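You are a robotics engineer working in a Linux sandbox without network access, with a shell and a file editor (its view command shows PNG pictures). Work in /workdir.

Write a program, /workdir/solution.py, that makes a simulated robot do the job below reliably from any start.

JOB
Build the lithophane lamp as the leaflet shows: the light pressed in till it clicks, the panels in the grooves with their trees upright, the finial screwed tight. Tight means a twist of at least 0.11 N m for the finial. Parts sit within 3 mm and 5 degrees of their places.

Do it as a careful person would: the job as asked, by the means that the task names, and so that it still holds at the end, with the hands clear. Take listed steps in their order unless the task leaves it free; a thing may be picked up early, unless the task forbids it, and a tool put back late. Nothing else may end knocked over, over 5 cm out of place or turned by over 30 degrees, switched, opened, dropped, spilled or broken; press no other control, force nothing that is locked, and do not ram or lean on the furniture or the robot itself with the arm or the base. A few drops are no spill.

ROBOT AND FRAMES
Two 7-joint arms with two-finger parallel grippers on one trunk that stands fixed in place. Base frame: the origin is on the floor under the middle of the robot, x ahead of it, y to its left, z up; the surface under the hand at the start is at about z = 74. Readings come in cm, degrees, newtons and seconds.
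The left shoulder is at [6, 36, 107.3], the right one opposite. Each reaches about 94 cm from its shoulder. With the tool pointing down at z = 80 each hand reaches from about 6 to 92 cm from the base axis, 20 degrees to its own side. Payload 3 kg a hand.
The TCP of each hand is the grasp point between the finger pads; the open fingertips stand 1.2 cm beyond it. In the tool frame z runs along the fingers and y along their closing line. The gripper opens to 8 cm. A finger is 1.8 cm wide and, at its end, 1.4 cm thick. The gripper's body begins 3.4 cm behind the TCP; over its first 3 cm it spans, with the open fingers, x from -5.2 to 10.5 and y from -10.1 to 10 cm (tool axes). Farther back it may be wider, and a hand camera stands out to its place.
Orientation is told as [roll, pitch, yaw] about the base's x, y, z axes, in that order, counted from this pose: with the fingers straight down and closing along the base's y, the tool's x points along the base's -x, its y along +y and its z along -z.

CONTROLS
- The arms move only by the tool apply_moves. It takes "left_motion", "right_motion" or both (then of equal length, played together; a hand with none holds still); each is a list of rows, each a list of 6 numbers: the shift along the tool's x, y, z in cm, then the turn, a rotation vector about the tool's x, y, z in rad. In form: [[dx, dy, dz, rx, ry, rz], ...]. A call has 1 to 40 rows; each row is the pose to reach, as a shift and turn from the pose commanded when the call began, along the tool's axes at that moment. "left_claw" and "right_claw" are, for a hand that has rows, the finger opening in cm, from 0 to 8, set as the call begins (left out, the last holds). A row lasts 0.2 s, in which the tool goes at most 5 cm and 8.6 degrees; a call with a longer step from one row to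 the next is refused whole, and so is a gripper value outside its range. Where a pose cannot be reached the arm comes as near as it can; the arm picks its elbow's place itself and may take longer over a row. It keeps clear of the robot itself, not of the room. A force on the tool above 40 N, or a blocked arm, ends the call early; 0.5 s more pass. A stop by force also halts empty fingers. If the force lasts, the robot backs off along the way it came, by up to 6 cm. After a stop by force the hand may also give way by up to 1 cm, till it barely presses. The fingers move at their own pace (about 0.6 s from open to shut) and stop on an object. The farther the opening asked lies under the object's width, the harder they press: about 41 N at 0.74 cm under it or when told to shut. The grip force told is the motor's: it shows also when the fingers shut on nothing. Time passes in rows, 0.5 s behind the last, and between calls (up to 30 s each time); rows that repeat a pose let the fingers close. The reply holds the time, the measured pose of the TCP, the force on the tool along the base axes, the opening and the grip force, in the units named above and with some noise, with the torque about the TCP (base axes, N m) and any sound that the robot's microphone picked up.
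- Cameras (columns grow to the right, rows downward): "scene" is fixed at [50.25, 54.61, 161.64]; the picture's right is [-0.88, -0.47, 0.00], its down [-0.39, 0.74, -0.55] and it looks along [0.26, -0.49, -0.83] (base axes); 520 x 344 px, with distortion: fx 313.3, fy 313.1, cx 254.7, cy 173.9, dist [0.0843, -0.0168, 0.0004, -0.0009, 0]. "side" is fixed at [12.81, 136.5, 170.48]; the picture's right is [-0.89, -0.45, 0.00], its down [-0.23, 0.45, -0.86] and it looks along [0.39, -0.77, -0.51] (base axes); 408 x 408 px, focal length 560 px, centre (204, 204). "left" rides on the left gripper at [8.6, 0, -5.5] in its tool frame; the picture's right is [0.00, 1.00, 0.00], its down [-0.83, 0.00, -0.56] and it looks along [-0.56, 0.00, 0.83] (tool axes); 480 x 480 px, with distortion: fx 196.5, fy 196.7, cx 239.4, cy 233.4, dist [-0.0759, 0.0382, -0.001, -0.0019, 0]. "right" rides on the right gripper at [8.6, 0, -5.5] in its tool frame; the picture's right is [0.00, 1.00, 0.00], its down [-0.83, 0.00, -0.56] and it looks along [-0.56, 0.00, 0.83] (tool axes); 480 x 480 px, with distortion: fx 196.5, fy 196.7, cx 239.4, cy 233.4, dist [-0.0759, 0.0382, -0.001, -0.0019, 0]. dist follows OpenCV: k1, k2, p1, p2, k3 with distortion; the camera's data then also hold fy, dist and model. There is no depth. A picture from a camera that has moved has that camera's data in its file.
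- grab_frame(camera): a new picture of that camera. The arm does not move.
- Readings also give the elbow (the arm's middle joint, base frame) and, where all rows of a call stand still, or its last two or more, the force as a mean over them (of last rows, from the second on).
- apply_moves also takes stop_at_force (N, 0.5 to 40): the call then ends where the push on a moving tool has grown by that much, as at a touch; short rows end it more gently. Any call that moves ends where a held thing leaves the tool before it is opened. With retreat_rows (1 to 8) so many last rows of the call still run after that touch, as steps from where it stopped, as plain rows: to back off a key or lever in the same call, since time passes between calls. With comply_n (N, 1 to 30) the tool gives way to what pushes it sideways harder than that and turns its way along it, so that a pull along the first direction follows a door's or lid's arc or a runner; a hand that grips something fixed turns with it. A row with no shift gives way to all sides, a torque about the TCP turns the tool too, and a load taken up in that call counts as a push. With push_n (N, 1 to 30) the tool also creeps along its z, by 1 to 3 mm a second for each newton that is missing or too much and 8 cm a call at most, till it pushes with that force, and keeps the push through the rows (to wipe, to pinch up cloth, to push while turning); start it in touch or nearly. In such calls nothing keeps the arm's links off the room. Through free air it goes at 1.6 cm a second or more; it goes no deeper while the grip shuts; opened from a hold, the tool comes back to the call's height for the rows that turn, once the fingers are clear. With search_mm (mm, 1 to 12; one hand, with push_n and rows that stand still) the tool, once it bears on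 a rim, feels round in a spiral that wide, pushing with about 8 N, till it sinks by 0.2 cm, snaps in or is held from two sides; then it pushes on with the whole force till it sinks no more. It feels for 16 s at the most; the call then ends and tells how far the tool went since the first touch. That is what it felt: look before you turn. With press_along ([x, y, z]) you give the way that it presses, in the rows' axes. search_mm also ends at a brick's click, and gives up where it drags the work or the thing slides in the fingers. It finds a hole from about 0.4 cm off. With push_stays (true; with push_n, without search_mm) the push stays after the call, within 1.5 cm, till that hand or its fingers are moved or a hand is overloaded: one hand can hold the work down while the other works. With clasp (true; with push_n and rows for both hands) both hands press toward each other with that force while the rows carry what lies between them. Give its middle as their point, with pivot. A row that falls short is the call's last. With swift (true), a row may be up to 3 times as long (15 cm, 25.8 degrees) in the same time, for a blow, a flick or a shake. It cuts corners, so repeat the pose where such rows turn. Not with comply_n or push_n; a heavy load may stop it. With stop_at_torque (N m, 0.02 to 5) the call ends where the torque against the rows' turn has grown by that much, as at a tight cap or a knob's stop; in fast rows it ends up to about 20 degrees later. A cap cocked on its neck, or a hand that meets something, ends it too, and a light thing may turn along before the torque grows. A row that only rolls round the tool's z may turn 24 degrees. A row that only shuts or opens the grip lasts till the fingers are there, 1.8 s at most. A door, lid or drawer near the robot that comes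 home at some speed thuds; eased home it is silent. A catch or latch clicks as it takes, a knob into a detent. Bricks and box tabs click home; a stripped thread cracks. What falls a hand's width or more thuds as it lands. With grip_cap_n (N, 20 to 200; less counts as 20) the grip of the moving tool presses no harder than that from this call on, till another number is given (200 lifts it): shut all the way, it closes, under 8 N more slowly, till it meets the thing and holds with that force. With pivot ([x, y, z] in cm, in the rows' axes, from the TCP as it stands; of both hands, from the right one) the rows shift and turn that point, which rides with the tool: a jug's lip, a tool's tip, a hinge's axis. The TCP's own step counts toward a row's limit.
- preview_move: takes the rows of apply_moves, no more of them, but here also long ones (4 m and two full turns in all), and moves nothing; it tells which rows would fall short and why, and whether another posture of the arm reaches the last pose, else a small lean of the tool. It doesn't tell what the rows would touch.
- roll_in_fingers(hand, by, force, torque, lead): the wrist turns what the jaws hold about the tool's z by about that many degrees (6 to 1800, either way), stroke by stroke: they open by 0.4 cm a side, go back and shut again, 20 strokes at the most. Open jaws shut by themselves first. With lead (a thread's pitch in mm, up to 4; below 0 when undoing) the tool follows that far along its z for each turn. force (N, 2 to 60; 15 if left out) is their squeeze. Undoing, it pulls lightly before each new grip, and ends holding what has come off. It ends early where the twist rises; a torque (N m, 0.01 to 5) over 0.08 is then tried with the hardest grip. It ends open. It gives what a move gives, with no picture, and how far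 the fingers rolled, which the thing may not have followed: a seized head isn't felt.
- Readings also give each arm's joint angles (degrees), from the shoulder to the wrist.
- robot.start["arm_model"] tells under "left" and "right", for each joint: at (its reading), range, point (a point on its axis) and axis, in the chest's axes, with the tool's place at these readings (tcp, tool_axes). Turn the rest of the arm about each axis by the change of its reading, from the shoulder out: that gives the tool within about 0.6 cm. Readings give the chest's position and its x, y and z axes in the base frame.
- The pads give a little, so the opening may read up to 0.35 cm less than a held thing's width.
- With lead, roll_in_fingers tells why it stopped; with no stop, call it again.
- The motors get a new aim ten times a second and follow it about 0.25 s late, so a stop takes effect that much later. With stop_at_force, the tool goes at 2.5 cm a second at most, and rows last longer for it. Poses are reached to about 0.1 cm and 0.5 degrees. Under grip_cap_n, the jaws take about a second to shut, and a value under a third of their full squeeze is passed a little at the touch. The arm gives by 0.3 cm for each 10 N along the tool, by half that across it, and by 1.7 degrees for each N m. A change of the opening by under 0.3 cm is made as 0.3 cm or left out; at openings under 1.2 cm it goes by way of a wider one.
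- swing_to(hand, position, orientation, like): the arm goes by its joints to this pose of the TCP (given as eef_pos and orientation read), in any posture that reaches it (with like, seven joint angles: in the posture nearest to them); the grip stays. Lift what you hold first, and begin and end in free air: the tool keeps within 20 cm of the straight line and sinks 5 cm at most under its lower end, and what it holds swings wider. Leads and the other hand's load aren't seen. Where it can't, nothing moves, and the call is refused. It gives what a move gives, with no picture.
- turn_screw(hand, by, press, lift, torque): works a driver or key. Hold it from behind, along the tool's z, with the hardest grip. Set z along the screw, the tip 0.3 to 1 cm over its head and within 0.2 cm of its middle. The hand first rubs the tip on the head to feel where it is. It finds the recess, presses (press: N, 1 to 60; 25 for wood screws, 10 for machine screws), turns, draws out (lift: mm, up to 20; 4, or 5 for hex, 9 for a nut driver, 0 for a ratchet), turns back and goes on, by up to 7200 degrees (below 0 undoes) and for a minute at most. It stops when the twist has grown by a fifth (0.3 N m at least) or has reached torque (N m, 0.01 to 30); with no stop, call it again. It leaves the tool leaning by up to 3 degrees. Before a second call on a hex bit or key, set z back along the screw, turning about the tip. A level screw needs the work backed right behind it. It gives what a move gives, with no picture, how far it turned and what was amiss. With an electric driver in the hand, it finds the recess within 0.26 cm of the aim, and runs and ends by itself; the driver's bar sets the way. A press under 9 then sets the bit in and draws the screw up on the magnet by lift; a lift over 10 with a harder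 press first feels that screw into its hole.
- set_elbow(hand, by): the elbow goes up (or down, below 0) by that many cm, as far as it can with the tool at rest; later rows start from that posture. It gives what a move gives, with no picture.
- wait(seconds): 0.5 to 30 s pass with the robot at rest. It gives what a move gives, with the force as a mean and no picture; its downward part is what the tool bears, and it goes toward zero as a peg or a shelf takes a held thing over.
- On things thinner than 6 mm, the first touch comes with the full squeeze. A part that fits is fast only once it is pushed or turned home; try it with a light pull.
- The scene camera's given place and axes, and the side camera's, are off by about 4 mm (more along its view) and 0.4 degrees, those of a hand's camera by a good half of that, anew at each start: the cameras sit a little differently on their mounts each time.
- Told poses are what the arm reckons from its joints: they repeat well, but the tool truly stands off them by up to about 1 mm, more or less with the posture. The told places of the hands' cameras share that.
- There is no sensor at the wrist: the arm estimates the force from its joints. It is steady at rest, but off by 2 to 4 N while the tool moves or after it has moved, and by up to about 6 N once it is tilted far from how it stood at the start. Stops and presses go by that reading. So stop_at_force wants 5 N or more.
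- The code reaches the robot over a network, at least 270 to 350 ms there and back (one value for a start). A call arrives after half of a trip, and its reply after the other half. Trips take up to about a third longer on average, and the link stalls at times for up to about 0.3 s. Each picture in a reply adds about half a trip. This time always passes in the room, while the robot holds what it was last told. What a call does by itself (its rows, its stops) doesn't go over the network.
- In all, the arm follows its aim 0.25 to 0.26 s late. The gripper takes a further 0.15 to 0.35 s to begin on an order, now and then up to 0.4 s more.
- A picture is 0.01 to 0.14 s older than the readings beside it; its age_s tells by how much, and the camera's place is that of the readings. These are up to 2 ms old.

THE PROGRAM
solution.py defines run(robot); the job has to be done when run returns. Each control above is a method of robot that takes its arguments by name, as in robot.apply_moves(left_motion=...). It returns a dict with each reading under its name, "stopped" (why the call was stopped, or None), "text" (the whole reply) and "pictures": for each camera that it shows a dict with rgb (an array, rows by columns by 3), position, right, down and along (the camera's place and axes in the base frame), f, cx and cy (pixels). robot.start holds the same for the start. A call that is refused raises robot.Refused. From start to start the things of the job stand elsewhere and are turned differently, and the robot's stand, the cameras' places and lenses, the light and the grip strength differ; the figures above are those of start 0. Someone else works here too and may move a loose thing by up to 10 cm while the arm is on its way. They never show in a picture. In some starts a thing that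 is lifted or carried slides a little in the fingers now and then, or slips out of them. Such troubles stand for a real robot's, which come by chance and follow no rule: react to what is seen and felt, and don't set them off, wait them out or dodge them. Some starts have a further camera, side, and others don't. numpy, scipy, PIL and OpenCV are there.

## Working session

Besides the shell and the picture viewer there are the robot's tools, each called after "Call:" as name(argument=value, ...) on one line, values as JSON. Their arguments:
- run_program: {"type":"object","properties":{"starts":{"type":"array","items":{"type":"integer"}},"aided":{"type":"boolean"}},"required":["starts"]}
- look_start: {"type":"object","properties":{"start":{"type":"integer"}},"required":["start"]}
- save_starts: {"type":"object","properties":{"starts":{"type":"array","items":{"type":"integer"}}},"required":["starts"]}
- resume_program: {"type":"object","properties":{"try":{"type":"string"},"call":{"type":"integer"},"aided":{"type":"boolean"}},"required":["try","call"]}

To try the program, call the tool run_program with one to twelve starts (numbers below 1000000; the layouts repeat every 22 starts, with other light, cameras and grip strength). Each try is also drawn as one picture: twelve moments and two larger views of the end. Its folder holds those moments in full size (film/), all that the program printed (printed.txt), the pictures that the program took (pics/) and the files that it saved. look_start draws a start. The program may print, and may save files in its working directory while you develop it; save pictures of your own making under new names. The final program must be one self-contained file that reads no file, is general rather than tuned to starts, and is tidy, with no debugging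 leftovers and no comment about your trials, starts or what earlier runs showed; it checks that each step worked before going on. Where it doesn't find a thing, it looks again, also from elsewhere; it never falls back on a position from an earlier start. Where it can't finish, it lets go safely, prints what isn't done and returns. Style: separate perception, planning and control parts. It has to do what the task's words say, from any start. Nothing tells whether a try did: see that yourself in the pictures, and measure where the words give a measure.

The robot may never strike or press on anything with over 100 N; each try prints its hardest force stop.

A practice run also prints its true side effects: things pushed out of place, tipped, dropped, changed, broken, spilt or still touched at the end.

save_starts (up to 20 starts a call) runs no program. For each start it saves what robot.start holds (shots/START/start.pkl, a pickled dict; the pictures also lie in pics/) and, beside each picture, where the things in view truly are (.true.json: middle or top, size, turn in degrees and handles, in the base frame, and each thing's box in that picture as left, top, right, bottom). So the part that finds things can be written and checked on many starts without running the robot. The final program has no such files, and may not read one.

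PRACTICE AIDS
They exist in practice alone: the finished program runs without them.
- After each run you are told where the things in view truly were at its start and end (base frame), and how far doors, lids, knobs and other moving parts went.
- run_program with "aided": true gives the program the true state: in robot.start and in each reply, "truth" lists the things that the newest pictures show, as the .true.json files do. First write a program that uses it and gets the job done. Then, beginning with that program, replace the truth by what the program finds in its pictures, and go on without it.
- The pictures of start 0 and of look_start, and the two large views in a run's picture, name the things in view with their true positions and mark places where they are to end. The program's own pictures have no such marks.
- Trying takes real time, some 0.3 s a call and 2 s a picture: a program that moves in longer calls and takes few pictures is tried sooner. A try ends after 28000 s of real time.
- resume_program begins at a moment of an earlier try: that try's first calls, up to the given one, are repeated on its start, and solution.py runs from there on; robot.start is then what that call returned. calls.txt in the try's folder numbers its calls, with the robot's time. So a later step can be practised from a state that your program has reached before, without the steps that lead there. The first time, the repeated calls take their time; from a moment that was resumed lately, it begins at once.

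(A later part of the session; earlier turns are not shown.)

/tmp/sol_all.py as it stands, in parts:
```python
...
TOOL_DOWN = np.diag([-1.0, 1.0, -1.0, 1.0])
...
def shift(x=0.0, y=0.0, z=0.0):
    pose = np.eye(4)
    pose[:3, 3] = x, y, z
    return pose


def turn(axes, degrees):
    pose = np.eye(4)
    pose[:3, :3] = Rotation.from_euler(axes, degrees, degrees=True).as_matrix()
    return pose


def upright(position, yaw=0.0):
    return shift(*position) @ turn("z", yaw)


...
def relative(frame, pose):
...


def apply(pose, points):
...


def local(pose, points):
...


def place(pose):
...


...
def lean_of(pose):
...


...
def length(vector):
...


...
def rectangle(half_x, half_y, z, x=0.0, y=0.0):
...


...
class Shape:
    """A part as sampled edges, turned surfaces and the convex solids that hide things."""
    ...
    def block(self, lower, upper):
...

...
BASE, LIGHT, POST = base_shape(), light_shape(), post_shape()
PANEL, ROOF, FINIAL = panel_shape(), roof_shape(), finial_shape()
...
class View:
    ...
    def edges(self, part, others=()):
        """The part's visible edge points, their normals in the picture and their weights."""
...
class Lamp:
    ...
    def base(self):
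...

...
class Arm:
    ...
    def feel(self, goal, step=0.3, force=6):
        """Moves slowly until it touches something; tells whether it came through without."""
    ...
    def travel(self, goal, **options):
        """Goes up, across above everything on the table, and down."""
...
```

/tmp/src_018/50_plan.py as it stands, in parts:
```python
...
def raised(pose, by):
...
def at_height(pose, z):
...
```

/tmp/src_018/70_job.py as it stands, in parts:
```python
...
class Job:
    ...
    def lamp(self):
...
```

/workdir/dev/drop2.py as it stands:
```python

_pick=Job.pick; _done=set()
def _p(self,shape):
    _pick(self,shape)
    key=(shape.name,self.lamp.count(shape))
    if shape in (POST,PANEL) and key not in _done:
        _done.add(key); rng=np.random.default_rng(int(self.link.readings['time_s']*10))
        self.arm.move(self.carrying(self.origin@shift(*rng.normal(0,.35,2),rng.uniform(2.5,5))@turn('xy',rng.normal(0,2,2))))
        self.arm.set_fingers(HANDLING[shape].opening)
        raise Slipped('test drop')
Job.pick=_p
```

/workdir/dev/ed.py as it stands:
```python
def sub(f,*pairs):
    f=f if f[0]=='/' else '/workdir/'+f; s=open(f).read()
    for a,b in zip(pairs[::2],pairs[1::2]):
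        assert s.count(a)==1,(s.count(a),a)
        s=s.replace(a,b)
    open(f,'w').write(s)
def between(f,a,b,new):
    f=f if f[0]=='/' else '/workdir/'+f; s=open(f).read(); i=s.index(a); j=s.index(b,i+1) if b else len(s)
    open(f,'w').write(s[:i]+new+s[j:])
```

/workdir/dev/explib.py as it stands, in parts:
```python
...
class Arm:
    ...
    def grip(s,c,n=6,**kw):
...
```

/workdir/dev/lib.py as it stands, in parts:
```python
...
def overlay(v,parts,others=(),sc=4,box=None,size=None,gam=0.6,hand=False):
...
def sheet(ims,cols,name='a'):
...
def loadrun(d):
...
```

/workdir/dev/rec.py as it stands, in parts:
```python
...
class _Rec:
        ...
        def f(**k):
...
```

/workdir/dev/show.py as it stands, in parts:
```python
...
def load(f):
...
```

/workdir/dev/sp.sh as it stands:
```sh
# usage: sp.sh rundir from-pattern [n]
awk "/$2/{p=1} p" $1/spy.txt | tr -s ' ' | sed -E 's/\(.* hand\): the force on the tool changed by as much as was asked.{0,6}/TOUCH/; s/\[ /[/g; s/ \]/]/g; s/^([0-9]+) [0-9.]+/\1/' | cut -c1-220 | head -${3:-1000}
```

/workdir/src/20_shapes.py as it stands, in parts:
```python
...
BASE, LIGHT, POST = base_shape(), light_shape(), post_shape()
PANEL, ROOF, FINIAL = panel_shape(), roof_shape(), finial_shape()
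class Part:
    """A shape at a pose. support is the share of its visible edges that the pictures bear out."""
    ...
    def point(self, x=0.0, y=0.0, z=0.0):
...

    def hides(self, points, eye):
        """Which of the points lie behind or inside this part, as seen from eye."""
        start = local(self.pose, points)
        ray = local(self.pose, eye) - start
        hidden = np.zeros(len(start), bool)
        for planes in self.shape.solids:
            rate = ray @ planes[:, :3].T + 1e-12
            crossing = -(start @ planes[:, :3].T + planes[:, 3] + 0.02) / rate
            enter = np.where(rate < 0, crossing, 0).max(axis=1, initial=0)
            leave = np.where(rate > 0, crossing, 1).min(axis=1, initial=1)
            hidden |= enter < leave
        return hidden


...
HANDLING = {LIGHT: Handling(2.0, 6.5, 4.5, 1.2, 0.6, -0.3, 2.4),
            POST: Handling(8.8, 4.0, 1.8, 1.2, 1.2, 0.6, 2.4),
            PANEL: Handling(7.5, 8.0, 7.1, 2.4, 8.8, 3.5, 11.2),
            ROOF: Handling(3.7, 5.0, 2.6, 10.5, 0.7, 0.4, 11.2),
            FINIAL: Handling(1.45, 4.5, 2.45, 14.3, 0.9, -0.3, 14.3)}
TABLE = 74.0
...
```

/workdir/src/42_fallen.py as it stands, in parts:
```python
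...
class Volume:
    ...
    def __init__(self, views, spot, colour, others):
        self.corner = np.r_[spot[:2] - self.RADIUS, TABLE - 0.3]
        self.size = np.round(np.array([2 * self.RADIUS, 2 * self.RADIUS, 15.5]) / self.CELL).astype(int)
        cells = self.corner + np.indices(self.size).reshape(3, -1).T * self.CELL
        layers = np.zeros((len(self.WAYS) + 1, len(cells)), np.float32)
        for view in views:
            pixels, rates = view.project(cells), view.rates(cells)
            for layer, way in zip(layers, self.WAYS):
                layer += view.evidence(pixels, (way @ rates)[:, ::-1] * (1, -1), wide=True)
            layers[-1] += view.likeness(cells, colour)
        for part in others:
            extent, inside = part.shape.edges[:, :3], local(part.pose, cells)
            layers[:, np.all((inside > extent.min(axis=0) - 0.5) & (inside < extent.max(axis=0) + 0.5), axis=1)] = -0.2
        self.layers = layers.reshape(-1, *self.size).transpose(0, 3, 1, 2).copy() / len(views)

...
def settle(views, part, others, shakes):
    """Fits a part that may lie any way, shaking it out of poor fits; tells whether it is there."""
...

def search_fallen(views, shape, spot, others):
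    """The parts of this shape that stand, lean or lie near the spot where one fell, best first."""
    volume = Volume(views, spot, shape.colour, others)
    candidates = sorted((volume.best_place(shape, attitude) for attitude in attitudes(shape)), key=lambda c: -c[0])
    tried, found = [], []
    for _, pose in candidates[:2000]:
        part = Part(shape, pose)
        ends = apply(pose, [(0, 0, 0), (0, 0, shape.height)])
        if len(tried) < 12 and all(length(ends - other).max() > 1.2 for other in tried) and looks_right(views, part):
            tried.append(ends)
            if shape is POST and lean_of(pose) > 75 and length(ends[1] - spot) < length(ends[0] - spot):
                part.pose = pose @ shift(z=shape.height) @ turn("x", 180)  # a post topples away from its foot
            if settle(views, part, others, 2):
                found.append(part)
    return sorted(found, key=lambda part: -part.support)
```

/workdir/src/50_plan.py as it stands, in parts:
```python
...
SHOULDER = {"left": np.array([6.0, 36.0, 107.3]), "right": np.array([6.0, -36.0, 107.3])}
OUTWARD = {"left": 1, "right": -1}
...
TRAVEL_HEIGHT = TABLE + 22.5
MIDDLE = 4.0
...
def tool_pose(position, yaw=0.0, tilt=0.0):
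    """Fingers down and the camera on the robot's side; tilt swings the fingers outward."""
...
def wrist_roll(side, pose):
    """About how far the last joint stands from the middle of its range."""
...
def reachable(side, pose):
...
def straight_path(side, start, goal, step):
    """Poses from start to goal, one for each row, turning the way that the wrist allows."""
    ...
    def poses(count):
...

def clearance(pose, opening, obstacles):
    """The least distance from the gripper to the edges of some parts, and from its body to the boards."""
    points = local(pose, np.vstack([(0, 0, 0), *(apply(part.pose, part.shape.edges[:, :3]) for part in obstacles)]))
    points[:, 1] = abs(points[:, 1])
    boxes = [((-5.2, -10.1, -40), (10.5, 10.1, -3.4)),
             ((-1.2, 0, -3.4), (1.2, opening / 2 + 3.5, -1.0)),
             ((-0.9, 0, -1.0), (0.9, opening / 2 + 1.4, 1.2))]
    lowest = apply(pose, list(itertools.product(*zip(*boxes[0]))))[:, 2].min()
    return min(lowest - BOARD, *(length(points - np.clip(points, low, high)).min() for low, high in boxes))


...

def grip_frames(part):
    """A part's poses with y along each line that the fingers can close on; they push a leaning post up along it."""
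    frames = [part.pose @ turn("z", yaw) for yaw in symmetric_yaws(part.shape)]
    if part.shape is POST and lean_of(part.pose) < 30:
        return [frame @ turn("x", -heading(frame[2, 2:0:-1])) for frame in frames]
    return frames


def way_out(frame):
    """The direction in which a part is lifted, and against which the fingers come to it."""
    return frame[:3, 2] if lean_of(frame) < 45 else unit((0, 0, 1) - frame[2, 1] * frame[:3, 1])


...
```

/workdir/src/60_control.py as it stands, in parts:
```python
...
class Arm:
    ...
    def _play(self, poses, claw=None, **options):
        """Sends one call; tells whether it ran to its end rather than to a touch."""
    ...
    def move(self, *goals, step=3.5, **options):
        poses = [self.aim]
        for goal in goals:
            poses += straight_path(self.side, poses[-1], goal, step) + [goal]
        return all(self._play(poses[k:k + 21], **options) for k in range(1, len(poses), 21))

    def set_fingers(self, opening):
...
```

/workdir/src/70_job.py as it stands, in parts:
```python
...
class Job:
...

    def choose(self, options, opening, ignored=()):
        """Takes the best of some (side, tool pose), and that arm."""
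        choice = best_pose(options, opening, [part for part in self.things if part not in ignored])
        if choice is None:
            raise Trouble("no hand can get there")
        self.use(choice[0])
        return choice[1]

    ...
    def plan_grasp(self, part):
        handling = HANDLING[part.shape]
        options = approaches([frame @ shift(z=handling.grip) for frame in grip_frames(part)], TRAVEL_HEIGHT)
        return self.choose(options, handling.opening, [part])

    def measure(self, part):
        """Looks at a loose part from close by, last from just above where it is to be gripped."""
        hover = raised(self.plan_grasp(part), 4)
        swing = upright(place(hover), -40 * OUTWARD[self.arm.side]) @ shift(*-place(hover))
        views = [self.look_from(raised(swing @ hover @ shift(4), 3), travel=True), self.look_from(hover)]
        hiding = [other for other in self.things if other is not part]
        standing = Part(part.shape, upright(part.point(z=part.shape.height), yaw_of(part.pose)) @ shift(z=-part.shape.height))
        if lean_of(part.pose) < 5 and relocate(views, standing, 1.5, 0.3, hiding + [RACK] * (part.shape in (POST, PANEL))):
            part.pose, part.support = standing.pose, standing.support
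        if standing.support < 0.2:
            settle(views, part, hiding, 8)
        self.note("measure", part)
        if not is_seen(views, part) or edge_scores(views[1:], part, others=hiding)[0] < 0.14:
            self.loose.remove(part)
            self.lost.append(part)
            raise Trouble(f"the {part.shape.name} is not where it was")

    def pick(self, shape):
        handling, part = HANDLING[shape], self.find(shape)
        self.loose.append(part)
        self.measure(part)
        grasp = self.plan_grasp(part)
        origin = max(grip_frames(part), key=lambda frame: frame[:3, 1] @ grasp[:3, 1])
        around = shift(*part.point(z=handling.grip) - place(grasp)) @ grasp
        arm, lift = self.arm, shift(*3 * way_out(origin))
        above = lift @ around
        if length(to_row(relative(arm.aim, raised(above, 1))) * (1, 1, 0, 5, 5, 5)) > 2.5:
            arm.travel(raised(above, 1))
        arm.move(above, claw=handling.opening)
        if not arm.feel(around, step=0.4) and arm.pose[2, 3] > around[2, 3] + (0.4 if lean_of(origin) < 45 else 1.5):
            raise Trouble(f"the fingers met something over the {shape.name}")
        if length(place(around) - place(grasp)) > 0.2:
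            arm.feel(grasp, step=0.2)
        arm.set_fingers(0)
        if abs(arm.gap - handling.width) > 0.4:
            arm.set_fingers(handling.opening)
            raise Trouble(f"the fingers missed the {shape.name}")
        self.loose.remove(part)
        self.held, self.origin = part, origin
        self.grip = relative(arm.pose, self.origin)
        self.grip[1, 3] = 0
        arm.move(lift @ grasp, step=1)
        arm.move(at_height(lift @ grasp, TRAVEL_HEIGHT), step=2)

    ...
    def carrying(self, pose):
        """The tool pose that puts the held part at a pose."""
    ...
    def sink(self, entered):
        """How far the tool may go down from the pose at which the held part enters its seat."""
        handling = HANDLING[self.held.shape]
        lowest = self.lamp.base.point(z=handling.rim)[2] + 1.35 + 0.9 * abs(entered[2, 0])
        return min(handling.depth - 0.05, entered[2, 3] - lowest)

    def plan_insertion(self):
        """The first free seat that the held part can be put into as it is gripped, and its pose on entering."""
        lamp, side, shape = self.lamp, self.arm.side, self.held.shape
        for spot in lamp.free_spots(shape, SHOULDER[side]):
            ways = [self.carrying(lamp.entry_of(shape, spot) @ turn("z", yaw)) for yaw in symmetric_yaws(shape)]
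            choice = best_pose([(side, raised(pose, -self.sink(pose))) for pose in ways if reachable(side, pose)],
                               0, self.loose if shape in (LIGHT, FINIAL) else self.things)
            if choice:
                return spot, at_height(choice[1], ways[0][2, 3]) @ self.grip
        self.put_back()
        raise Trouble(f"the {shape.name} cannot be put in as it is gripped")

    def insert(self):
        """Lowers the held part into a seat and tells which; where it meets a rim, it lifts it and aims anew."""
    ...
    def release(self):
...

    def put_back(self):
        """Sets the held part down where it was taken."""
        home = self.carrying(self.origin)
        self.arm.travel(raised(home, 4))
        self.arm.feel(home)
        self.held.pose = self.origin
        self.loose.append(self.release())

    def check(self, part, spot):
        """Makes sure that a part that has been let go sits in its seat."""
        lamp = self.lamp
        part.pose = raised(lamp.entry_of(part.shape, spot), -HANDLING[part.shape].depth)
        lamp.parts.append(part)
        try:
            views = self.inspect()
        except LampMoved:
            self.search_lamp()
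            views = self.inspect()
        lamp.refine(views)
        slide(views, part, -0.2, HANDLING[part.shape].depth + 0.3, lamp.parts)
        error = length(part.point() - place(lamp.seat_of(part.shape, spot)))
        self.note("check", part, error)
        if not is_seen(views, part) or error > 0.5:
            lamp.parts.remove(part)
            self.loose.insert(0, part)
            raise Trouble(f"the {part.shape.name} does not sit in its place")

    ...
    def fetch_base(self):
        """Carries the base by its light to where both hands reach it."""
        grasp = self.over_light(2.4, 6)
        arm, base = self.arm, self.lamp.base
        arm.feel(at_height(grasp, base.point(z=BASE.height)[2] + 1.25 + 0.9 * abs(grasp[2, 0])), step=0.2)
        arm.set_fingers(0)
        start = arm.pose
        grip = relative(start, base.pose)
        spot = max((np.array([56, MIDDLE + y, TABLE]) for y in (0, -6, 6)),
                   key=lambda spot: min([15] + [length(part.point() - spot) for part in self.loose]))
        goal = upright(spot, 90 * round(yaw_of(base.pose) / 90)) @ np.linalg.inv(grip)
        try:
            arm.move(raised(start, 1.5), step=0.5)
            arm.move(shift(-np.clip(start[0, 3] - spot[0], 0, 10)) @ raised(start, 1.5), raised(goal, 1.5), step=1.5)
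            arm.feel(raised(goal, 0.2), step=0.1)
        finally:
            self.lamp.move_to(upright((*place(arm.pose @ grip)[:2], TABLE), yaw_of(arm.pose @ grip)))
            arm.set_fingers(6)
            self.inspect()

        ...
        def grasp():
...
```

View /workdir/view/a.png

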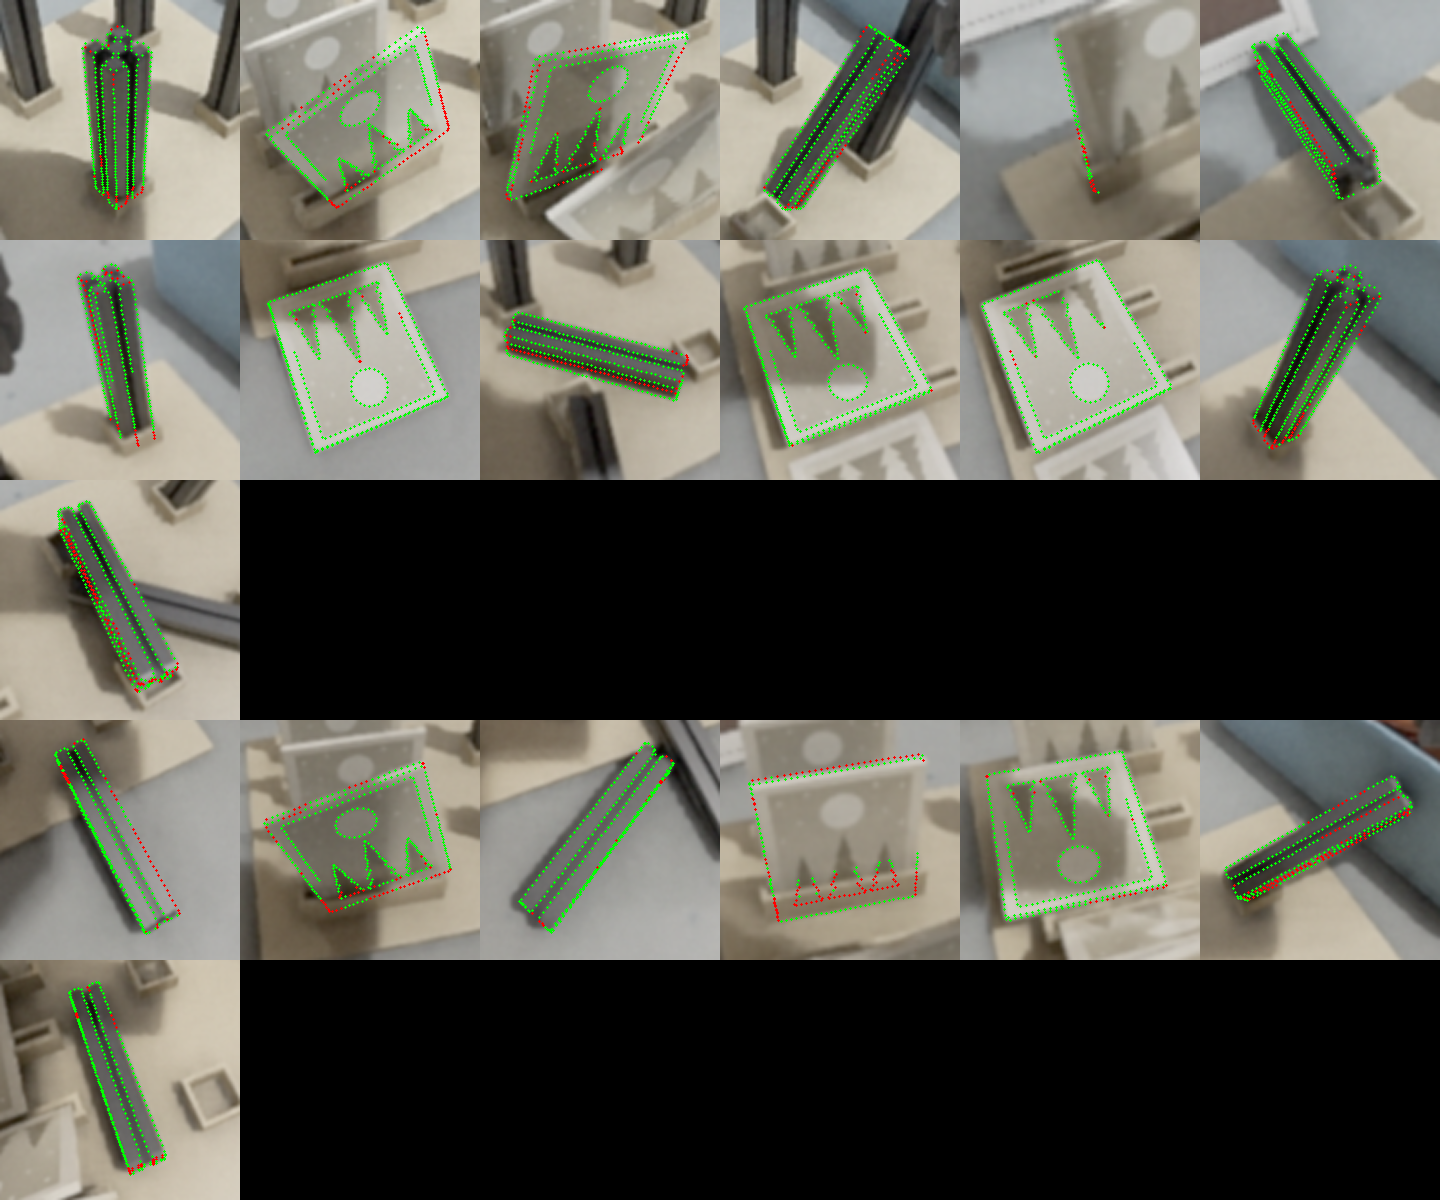

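```bash
cd /workdir && cp -r src /tmp/src_bak1 && python - <<'E'
exec(open('dev/ed.py').read())
sub('src/20_shapes.py','''    def hides(self, points, eye):''','''    def edge_points(self):
        return apply(self.pose, self.shape.edges[:, :3])

    def encloses(self, points, margin=0.0):
        """Which of the points lie within the part's bounding box."""
        extent, points = self.shape.edges[:, :3], local(self.pose, points)
        return np.all((points > extent.min(axis=0) - margin) & (points < extent.max(axis=0) + margin), axis=-1)

    def hides(self, points, eye):''')
sub('src/42_fallen.py','''            extent, inside = part.shape.edges[:, :3], local(part.pose, cells)
            layers[:, np.all((inside > extent.min(axis=0) - 0.5) & (inside < extent.max(axis=0) + 0.5), axis=1)] = -0.2
''','''            layers[:, part.encloses(cells, 0.5)] = -0.2
''','''            if settle(views, part, others, 2):
''','''            if settle(views, part, others, 2) and has_room(part, others):
''','''def search_fallen(''','''def has_room(part, others):
    """Whether a part lies neither in the table nor in another part."""
    middle = part.point(z=part.shape.height / 2)
    return part.edge_points()[:, 2].min() > TABLE - 0.5 and not any(other.encloses(middle) for other in others)


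def search_fallen(''')
between('src/50_plan.py','def clearance(','def grip_frames(','''def floor_at(points):
    """The height that the gripper's body stays above: bare table nearby, then the boards, and things all round."""
    x, y = points[:, 0], points[:, 1]
    return TABLE + np.where(x < 66, 0, np.where((x < 95) & (y > -35), 2.4, 9))


def tip_drop(pose):
    """How far the fingertips reach below the TCP."""
    return 1.2 * abs(pose[2, 2]) + 0.9 * abs(pose[2, 0])


def clearance(pose, opening, obstacles):
    """The least distance from the gripper to the edges of some parts, and from its body to the floor."""
    points = local(pose, np.vstack([(0, 0, 0), *(part.edge_points() for part in obstacles)]))
    points[:, 1] = abs(points[:, 1])
    body = [((-5.2, -10.1, -40), (3.5, 10.1, -3.4)), ((0, -3.5, -40), (10.5, 3.5, -3.4))]
    fingers = [((-1.2, 0, -3.4), (1.2, opening / 2 + 3.5, -1.0)), ((-0.9, 0, -1.0), (0.9, opening / 2 + 1.4, 1.2))]
    corners = apply(pose, [corner for box in body for corner in itertools.product(*zip(*box))])
    return min(np.min(corners[:, 2] - floor_at(corners)),
               *(length(points - np.clip(points, low, high)).min() for low, high in body + fingers))


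def best_pose(options, opening, obstacles):
    """Of some (side, tool pose), the one that is clear of things, near to plumb and easy to reach."""
    rated = []
    for side, pose in options:
        room = min(clearance(pose, opening, obstacles), 1.5)
        off_line = (wrist_roll(side, pose) - 35 * OUTWARD[side]) / 70
        cost = lean_of(pose @ TOOL_DOWN) / 10 + off_line ** 2 + length(place(pose) - SHOULDER[side]) / 10
        if room > 0.05:
            rated.append((cost - 3 * room, side, pose))
    return min(rated, key=lambda option: option[0])[1:] if rated else None


def approaches(frames, top, tilts=range(-60, 53, 4)):
    """Every (side, tool pose) at some frames that comes from above and can be lifted to a height."""
    for side, frame, tilt in itertools.product(SHOULDER, frames, tilts):
        pose = frame @ tool_pose((0, 0, 0), tilt=tilt)
        pose = at_height(pose, max(pose[2, 3], TABLE + tip_drop(pose) - 0.2))
        if pose[2, 2] < -0.6 and reachable(side, pose) and reachable(side, at_height(pose, top)):
            yield side, pose


''')
sub('src/50_plan.py','''def way_out(''','''def grasps(part):
    """The ways to take a part so that it can be put in."""
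    return approaches([frame @ shift(z=HANDLING[part.shape].grip) for frame in grip_frames(part)], TRAVEL_HEIGHT)


def makeshift_grasps(part):
    """The ways to take a fallen part anywhere along its length."""
    heights = np.arange(1, part.shape.height) if lean_of(part.pose) > 45 else []
    return approaches([frame @ shift(z=z) for frame in grip_frames(part) for z in heights],
                      TRAVEL_HEIGHT, range(-180, 180, 10))


def lay_downs(side, shape, grip):
    """The ways to lay a held post or panel on the bare table so that it can be taken anew."""
    height = TABLE + shape.edges[:, 0].max()
    for yaw, tip in itertools.product(range(0, 360, 30), (-90, 90)):
        middle = upright((54, MIDDLE + 25 * OUTWARD[side], height), yaw) @ turn("y", tip)
        lying = Part(shape, middle @ shift(z=-shape.height / 2))
        pose = lying.pose @ np.linalg.inv(grip)
        if pose[2, 2] < -0.6 and reachable(side, pose) and any(hand == side for hand, _ in grasps(lying)):
            yield side, pose


def way_out(''')
sub('src/60_control.py','''        return all(self._play(poses[k:k + 21], **options) for k in range(1, len(poses), 21))
''','''        return all(self._play(straight_path(self.side, self.aim, poses[k], step) + poses[k + 1:k + 21], **options)
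                   for k in range(1, len(poses), 21))
''')
sub('src/70_job.py','''    def choose(self, options, opening, ignored=()):
        """Takes the best of some (side, tool pose), and that arm."""
        choice = best_pose(options, opening, [part for part in self.things if part not in ignored])
''','''    def choose(self, options, opening, ignored, makeshifts=()):
        """Takes the best of some (side, tool pose), and that arm."""
        obstacles = [part for part in self.things if part not in ignored]
        choice = best_pose(options, opening, obstacles) or best_pose(makeshifts, opening, obstacles)
''','''        handling = HANDLING[part.shape]
        options = approaches([frame @ shift(z=handling.grip) for frame in grip_frames(part)], TRAVEL_HEIGHT)
        return self.choose(options, handling.opening, [part])
''','''        return self.choose(grasps(part), HANDLING[part.shape].opening, [part], makeshift_grasps(part))
''','''-40 * OUTWARD[self.arm.side]) @ shift''','''-np.copysign(40, wrist_roll(self.arm.side, hover))) @ shift''')
E
cat > /tmp/p1.py <<'E'
exec(open('/workdir/dev/lib.py').read())
import time
S=pickle.load(open('/tmp/fa.pkl','rb'))+pickle.load(open('/tmp/fb.pkl','rb'))
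for d,n,pose,known in S:
    p=Part(globals()[n.upper()],pose); K=[Part(globals()[a.upper()],b) for a,b in known]
    if p.shape is PANEL: K=[k for k in K if k.shape is not POST]
    K=[k for k in K if k.shape is p.shape or lean_of(k.pose)<5]
    s='%s %s %s ax %s'%(d[5:8],n,p.point(z=p.shape.height/2).round(1),pose[:3,2].round(2))
    for obs in (K,[k for k in K if k.shape is not p.shape]):
      t=time.time()
      for nm,g in (('direct',grasps),('make',makeshift_grasps)):
        c=best_pose(g(p),HANDLING[p.shape].opening,obs)
        if c:
            r=relative(p.pose,c[1]); s+=' | %s %s lean %d rel %d h%.1f roll %d room %.1f'%(nm,c[0],lean_of(c[1]@TOOL_DOWN),lean_of(r@TOOL_DOWN),r[2,3],wrist_roll(*c),clearance(c[1],HANDLING[p.shape].opening,obs))
            if nm=='make':
                o=max(grip_frames(p),key=lambda f:f[:3,1]@c[1][:3,1]); l=best_pose(lay_downs(c[0],p.shape,relative(c[1],o)),4,[]); s+=' lay '+(str(int(lean_of(l[1]@TOOL_DOWN))) if l else 'NONE')
            break
      else: s+=' | NONE'; continue
      break
    print(s,'%.1fs'%(time.time()-t))
E
python /tmp/p1.py
```

```text
020 post [ 76.5 -19.5  79.7] ax [-0. -0.  1.] | direct right lean 0 rel 0 h8.8 roll -50 room 1.7 0.1s
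020 panel [72.8 -9.5 79.5] ax [-0.04  0.29  0.95] | direct right lean 17 rel 0 h7.5 roll -70 room 2.9 0.0s
020 panel [77.1 -8.8 79.5] ax [ 0.03 -0.29  0.96] | direct right lean 17 rel 0 h7.5 roll -46 room 1.5 0.0s
020 post [ 77.8 -24.6  79. ] ax [ 0.08 -0.64  0.77] | direct right lean 0 rel 40 h8.8 roll 45 room 0.8 0.0s
020 panel [86.  -7.7 78.3] ax [-0.04 -0.03  1.  ] | NONE | direct right lean 18 rel 15 h7.5 roll -60 room 5.1 0.0s
020 post [ 91.  -18.8  75.9] ax [ 0.98 -0.1  -0.19] | NONE | NONE 0.1s
021 post [ 82.5 -26.5  79.7] ax [0.01 0.   1.  ] | NONE | direct right lean 0 rel 0 h8.8 roll -56 room 3.8 0.1s
021 panel [67.9 -5.4 74.6] ax [-1.    0.01 -0.1 ] | make right lean 4 rel 100 h6.9 roll -71 room 1.6 lay 10 0.2s
021 post [ 76.9 -20.5  75.6] ax [ 0.75  0.66 -0.  ] | NONE | make right lean 0 rel 89 h1.0 roll -14 room 2.5 lay 0 0.2s
021 panel [76.1 -5.9 76.6] ax [-1.    0.02 -0.  ] | direct right lean 30 rel 59 h7.5 roll -91 room 0.3 0.0s
021 panel [76.1 -5.9 76.6] ax [-1.    0.01 -0.  ] | NONE | direct right lean 30 rel 59 h7.5 roll -91 room 0.3 0.0s
021 post [ 81.8 -27.7  79.8] ax [-0.14 -0.25  0.96] | direct right lean 0 rel 17 h8.5 roll -57 room 1.4 0.0s
021 post [ 78.8 -18.4  77.3] ax [-0.98  0.18  0.  ] | NONE | direct right lean 29 rel 59 h8.8 roll -91 room 1.0 0.0s
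022 post [ 65.8 -22.   75.4] ax [-0.98  0.15 -0.09] | make right lean 5 rel 89 h9.0 roll -73 room 2.0 lay 0 0.3s
022 panel [73.3 -7.7 79.5] ax [0.07 0.27 0.96] | direct right lean 16 rel 0 h7.5 roll -85 room 2.8 0.0s
022 post [ 65.4 -15.7  75. ] ax [ 0.34 -0.94  0.01] | make right lean 0 rel 89 h1.0 roll 41 room 1.9 lay 0 0.3s
022 panel [81.8 -9.5 78.6] ax [ 0.09 -0.01  1.  ] | NONE | direct right lean 6 rel 12 h7.5 roll -76 room 7.8 0.0s
022 panel [82.4 -7.6 76.6] ax [-0.98  0.21 -0.  ] | NONE | make right lean 10 rel 80 h7.0 roll -83 room 1.7 lay 9 0.1s
022 post [ 79.1 -31.3  78.1] ax [-0.32 -0.85  0.42] | make right lean 23 rel 80 h9.0 roll 10 room 1.7 lay 10 0.2s
022 post [ 77.7 -14.9  75.5] ax [-0.98  0.2   0.  ] | make right lean 0 rel 89 h9.0 roll -74 room 2.1 lay 0 0.2s
```

```bash
cd /workdir && python - <<'E'
exec(open('dev/ed.py').read())
sub('src/70_job.py','''        around = shift(*part.point(z=handling.grip) - place(grasp)) @ grasp
''','''        height = local(origin, place(grasp))[2]
        around = shift(*height * (part.pose - origin)[:3, 2]) @ grasp
''','''        lowest = self.lamp.base.point(z=handling.rim)[2] + 1.35 + 0.9 * abs(entered[2, 0])
''','''        lowest = self.lamp.base.point(z=handling.rim)[2] + 0.15 + tip_drop(entered)
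''','''            choice = best_pose([(side, raised(pose, -self.sink(pose))) for pose in ways if reachable(side, pose)],
                               0, self.loose if shape in (LIGHT, FINIAL) else self.things)
            if choice:
                return spot, at_height(choice[1], ways[0][2, 3]) @ self.grip
        self.put_back()
''','''            choice = best_pose([(side, raised(pose, -self.sink(pose))) for pose in ways if reachable(side, pose)],
                               0, self.loose if shape in (LIGHT, FINIAL) else self.things)
            if choice and is_ready(shape, self.grip):
                return spot, at_height(choice[1], ways[0][2, 3]) @ self.grip
        self.set_down()
''','''base.point(z=BASE.height)[2] + 1.25 + 0.9 * abs(grasp[2, 0]))''','''base.point(z=BASE.height)[2] + 0.05 + tip_drop(grasp))''',
'''                self.put_back()
''','''                self.set_down()
''')
between('src/70_job.py','    def put_back(','    def check(','''    def set_down(self):
        """Sets the held part back where it stood, or lays one that had fallen on the bare table."""
        goal = self.carrying(self.origin)
        if lean_of(self.origin) > 30:
            choice = best_pose(lay_downs(self.arm.side, self.held.shape, self.grip), 8, self.things)
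            goal = choice[1] if choice else goal
        self.arm.travel(raised(goal, 3))
        self.arm.feel(goal)
        self.held.pose = goal @ self.grip
        self.loose.insert(0, self.release())

''')
sub('src/50_plan.py','''def lay_downs(''','''def is_ready(shape, grip):
    """Whether a part is held near its top, and so that the hand comes from above when it is upright."""
    return local(grip, (0, 0, 0))[2] > HANDLING[shape].grip - 1 and grip[2, 2] < -0.45


def lay_downs(''')
E
python dev/res.py runs/025_start15 dev/drop2.py; grep -n "pick post\|pick panel" runs/025_start15/spy.txt; sed -n 117,121p runs/025_start15/calls.txt | cut -c1-150
```

```text
78:104 234.3 pick post
93:126 281.3 pick post
108:148 327.0 pick post
123:170 371.9 pick post
138:192 417.7 pick panel
153:215 466.4 pick panel
168:238 514.8 pick panel
183:261 562.8 pick panel
117 265.7 s apply_moves
118 269.1 s apply_moves
119 269.5 s grab_frame
120 272.2 s apply_moves
121 273.6 s apply_moves
```

Call:
resume_program(try="025_start15", call=104, aided=true)

```text
start 15: the program ran to its end; ended at 546 s after 118 calls; force stops 0; side effects: lamp right board is still touched; lamp post0 does not stay where it was left; lamp right board does not stay where it was left; picture: runs/026_start15/film.png
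truly, at the start (base frame, cm): lamp base middle [81.6, 12.1, 75.2], turned -91.0 degrees; grooved post middle [75.0, -17.7, 79.6], turned -96.0 degrees; picture panel middle [73.7, -7.0, 78.6], turned -96.0 degrees; grooved post middle [83.4, -18.5, 79.6], turned -96.0 degrees; picture panel middle [78.1, -7.4, 78.6], turned -96.0 degrees; grooved post middle [74.2, -25.6, 79.6], turned -96.0 degrees; picture panel middle [82.5, -7.9, 78.6], turned -96.0 degrees; grooved post middle [82.6, -26.5, 79.6], turned -96.0 degrees; picture panel middle [86.8, -8.3, 78.6], turned -96.0 degrees; lamp roof middle [78.1, 42.6, 76.9], turned -83.0 degrees; puck light middle [84.3, 28.3, 75.6], turned -83.0 degrees; finial middle [75.4, 27.2, 76.1], turned -83.0 degrees; lamp roof board middle [78.8, 36.7, 74.3], turned -83.0 degrees; lamp panel board middle [79.4, -16.1, 75.2], turned -96.0 degrees
truly, at the end (base frame, cm): lamp base middle [56.0, 4.0, 75.2], turned -89.0 degrees; grooved post middle [46.9, -31.0, 100.5], turned -91.0 degrees; picture panel middle [37.0, -17.6, 103.1], turned -85.0 degrees; grooved post middle [60.0, 8.1, 80.2], turned 1.0 degrees; picture panel middle [41.4, -17.3, 103.2], turned -85.0 degrees; grooved post middle [74.7, -33.9, 74.9], turned 93.0 degrees; picture panel middle [45.8, -16.8, 103.4], turned -85.0 degrees; grooved post middle [51.9, 7.9, 80.2], turned 1.0 degrees; picture panel middle [50.1, -16.4, 103.5], turned -85.0 degrees; lamp roof middle [78.1, 42.6, 76.9], turned -83.0 degrees; puck light middle [56.0, 4.0, 76.2], turned -117.0 degrees; finial middle [75.4, 27.2, 76.1], turned -83.0 degrees; lamp panel board middle [44.6, -25.5, 100.1], turned -85.0 degrees; lamp roof board middle [78.8, 36.7, 74.3], turned -83.0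 degrees; orange t-shirt middle [81.1, -47.2, 77.6], its own corners (two of the hem, then the upper outer ends) [[81.5, -55.1, 74.5], [80.7, -47.9, 74.5], [90.9, -42.3, 74.5], [73.4, -52.7, 74.5]], the middle of its top edge [83.3, -38.8, 74.9], 21% lying open; laundry bin middle [82.0, -47.5, 78.2], turned 0.0 degrees
put the posts in: test drop
put the posts in: no hand can get there
put the posts in: test drop
put the posts in: no hand can get there
put the posts in: the fingers met something over the post
put the posts in: no hand can get there
put the posts in: the fingers met something over the post
put the posts in: no hand can get there
put the posts in: test drop
Not done: put the posts in; put the panels in; put the roof on; start the finial on its stud; screw the finial tight
```

```bash
cd /workdir && sh dev/sp.sh runs/026_start15 "pick" 200 | grep -v " lamp \[\|watch_held\|inspect"
```

```text
1 pick post
6 post [74.98 -17.84 79.61] s0.27 err [-0.02 -0.14 0.01] yaw -0.5 lean 0.1/0
6 ## measure post [74.98 -17.84 79.61] s0.27 err [-0.02 -0.14 0.01] yaw -0.5 lean 0.1/0
13 ## trouble put the posts in test drop
14 pick post
14 look_for
22 ## found post [77.08 -22.08 75.49] s0.21 err [-0.02 -0.18 -0.01] yaw -0.6 lean 90.1/90
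22 ## trouble put the posts in no hand can get there
22 pick post
27 post [83.36 -18.68 79.57] s0.32 err [-0.04 -0.18 -0.03] yaw -0.3 lean 0.1/0
27 ## measure post [83.36 -18.68 79.57] s0.32 err [-0.04 -0.18 -0.03] yaw -0.3 lean 0.1/0
32 insert
34 post [59.87 8.15 83.75] s0.33 err [-0.03 -0.15 0.05] yaw -0.5 lean 0.1/0
35 ## aim post [59.99 7.95 81.34] s0.00 err [-0.01 -0.15 -0.46] yaw -0.2 lean 0.0/0
37 post [59.97 7.93 80.24] s0.30 err [-0.03 -0.07 0.04] yaw -0.1 lean 0.2/0
37 ## sunk 1.107
44 ## check post [60.04 7.99 80.18] s0.24 err [0.04 -0.11 -0.02] yaw 0.0 lean 0.0/0 0.033
44 pick post
49 post [74.21 -25.81 79.56] s0.26 err [0.01 -0.11 -0.04] yaw -0.3 lean 0.0/0
49 ## measure post [74.21 -25.81 79.56] s0.26 err [0.01 -0.11 -0.04] yaw -0.3 lean 0.0/0
56 ## trouble put the posts in test drop
57 pick post
57 look_for
65 ## found post [73.14 -30.33 75.82] s0.16 err [0.04 -0.13 -0.18] yaw -19.9 lean 78.2/102
65 ## trouble put the posts in no hand can get there
65 pick post
70 post [82.55 -26.64 79.59] s0.32 err [-0.05 -0.14 -0.01] yaw 0.0 lean 0.1/0
70 ## measure post [82.55 -26.64 79.59] s0.32 err [-0.05 -0.14 -0.01] yaw 0.0 lean 0.1/0
75 insert
77 post [51.82 7.82 83.48] s0.34 err [0.02 -0.08 -0.02] yaw -0.5 lean 0.6/0
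78 ## aim post [51.95 7.86 81.37] s0.00 err [0.15 0.06 -0.43] yaw -0.4 lean 0.1/0
80 post [51.98 7.83 80.18] s0.32 err [0.08 -0.07 -0.02] yaw -0.4 lean 0.6/0
80 ## sunk 1.189
87 ## check post [51.92 7.85 80.17] s0.26 err [0.02 -0.05 -0.03] yaw -0.7 lean 0.2/0 0.04
87 pick post
92 ## measure post [76.99 -22.01 75.49] s0.32 err [-0.11 -0.11 -0.01] yaw -0.6 lean 89.8/90
94 ! [80.98, -22.63, 77.05] [0.8, 1.2, -0.1] 6 TOUCH
94 ## trouble put the posts in the fingers met something over the post
94 pick post
94 ## trouble put the posts in no hand can get there
94 pick post
99 ## measure post [77.05 -22. 75.5] s0.32 err [-0.15 -0.1 -0.] yaw -0.5 lean 89.9/90
101 ! [81.08, -22.68, 77.07] [-0.4, 0.4, -1.5] 6 TOUCH
101 ## trouble put the posts in the fingers met something over the post
101 pick post
101 ## trouble put the posts in no hand can get there
101 pick post
106 ## measure post [77.15 -21.94 75.5] s0.32 err [-0.15 -0.14 -0.] yaw -0.4 lean 90.0/90
108 ! [80.11, -22.36, 75.86] [-0.6, -0.5, -1.0] 9 TOUCH
112 ! [83.74, -22.87, 76.8] [1.2, -0.1, -1.7] REACH
113 ## trouble put the posts in test drop
116 ! [56.57, -19.59, 76.84] [0.6, 0.2, -3.8] 6 TOUCH
```

View /workdir/runs/026_start15/film.png

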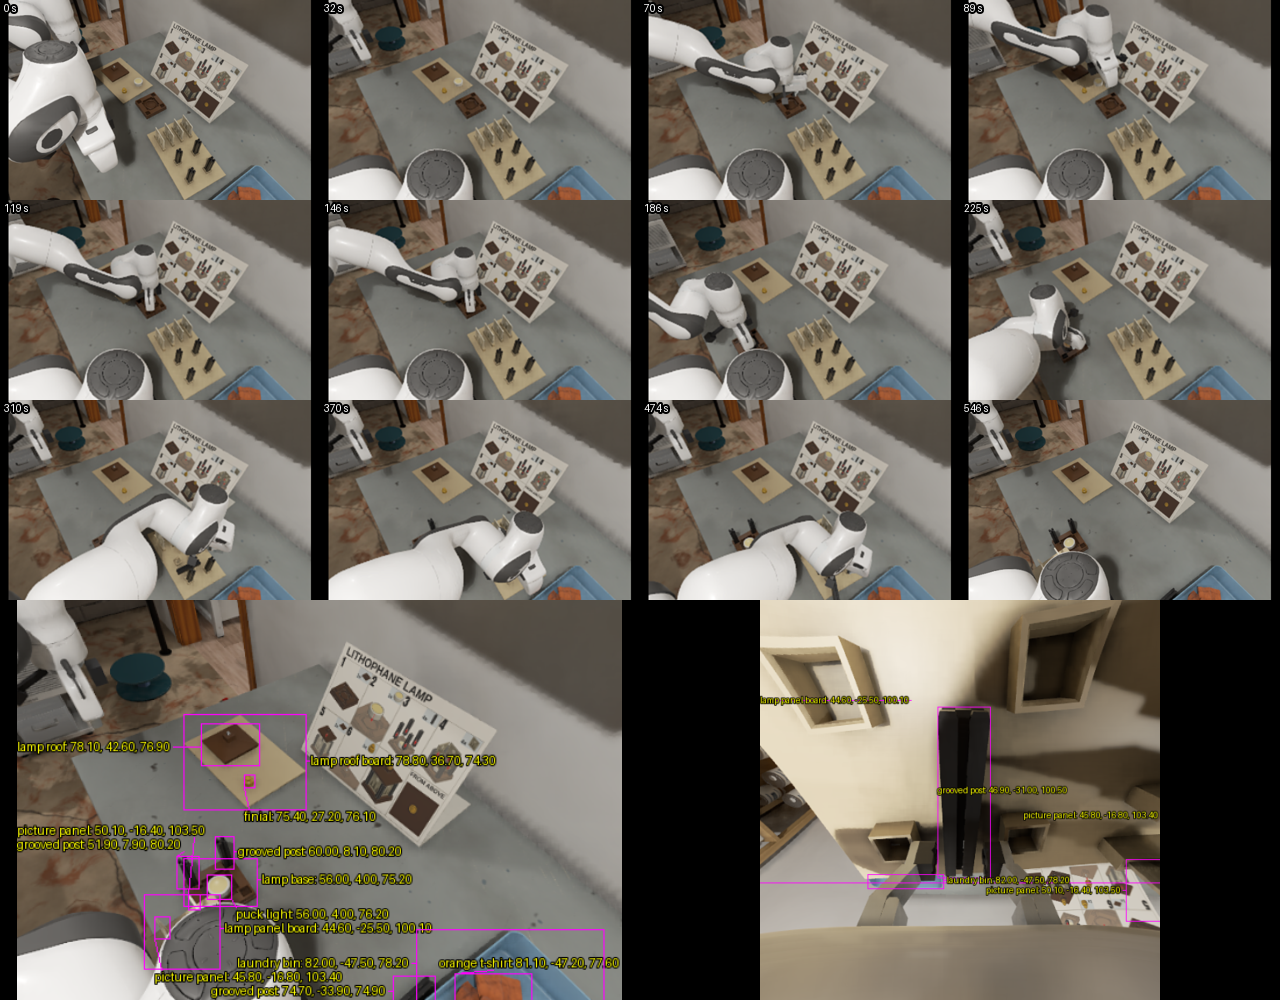

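```bash
cd /workdir && cat > /tmp/b.py <<'E'
exec(open('/workdir/dev/lib.py').read())
V,M,log=loadrun('runs/026_start15')
for h,m in loadrun('runs/025_start15')[1].items(): M[h].pose=m.pose
def box(hx,hy,z0,z1,hx0=None,hy0=None):
    s=Shape('b'); s.block(rectangle(hx0 or hx,hy0 or hy,z0),rectangle(hx,hy,z1)); return s
B=Part(box(12,9.5,0,8.4),shift(82,-47.5,74))
H=[Part(box(1.4,1.4,0,1.2),upright((x,y,74.6),-96)) for x,y in((75,-17.7),(83.4,-18.5),(74.2,-25.6),(82.6,-26.5))]
S=[Part(box(0.65,4.05,0,1.8),upright((x,y,74.6),-6)) for x,y in((73.7,-7),(78.1,-7.4))]
print(list(V))
sheet([overlay(V[i],[B],size=450) for i in (59,61,65)]+[overlay(V[i],H+S,size=450) for i in (59,65,92)],3)
E
python /tmp/b.py
```

```text
[3, 6, 16, 18, 20, 22, 24, 27, 34, 37, 41, 44, 46, 49, 59, 61, 63, 65, 67, 70, 77, 80, 84, 87, 89, 92, 96, 99, 103, 106]
```

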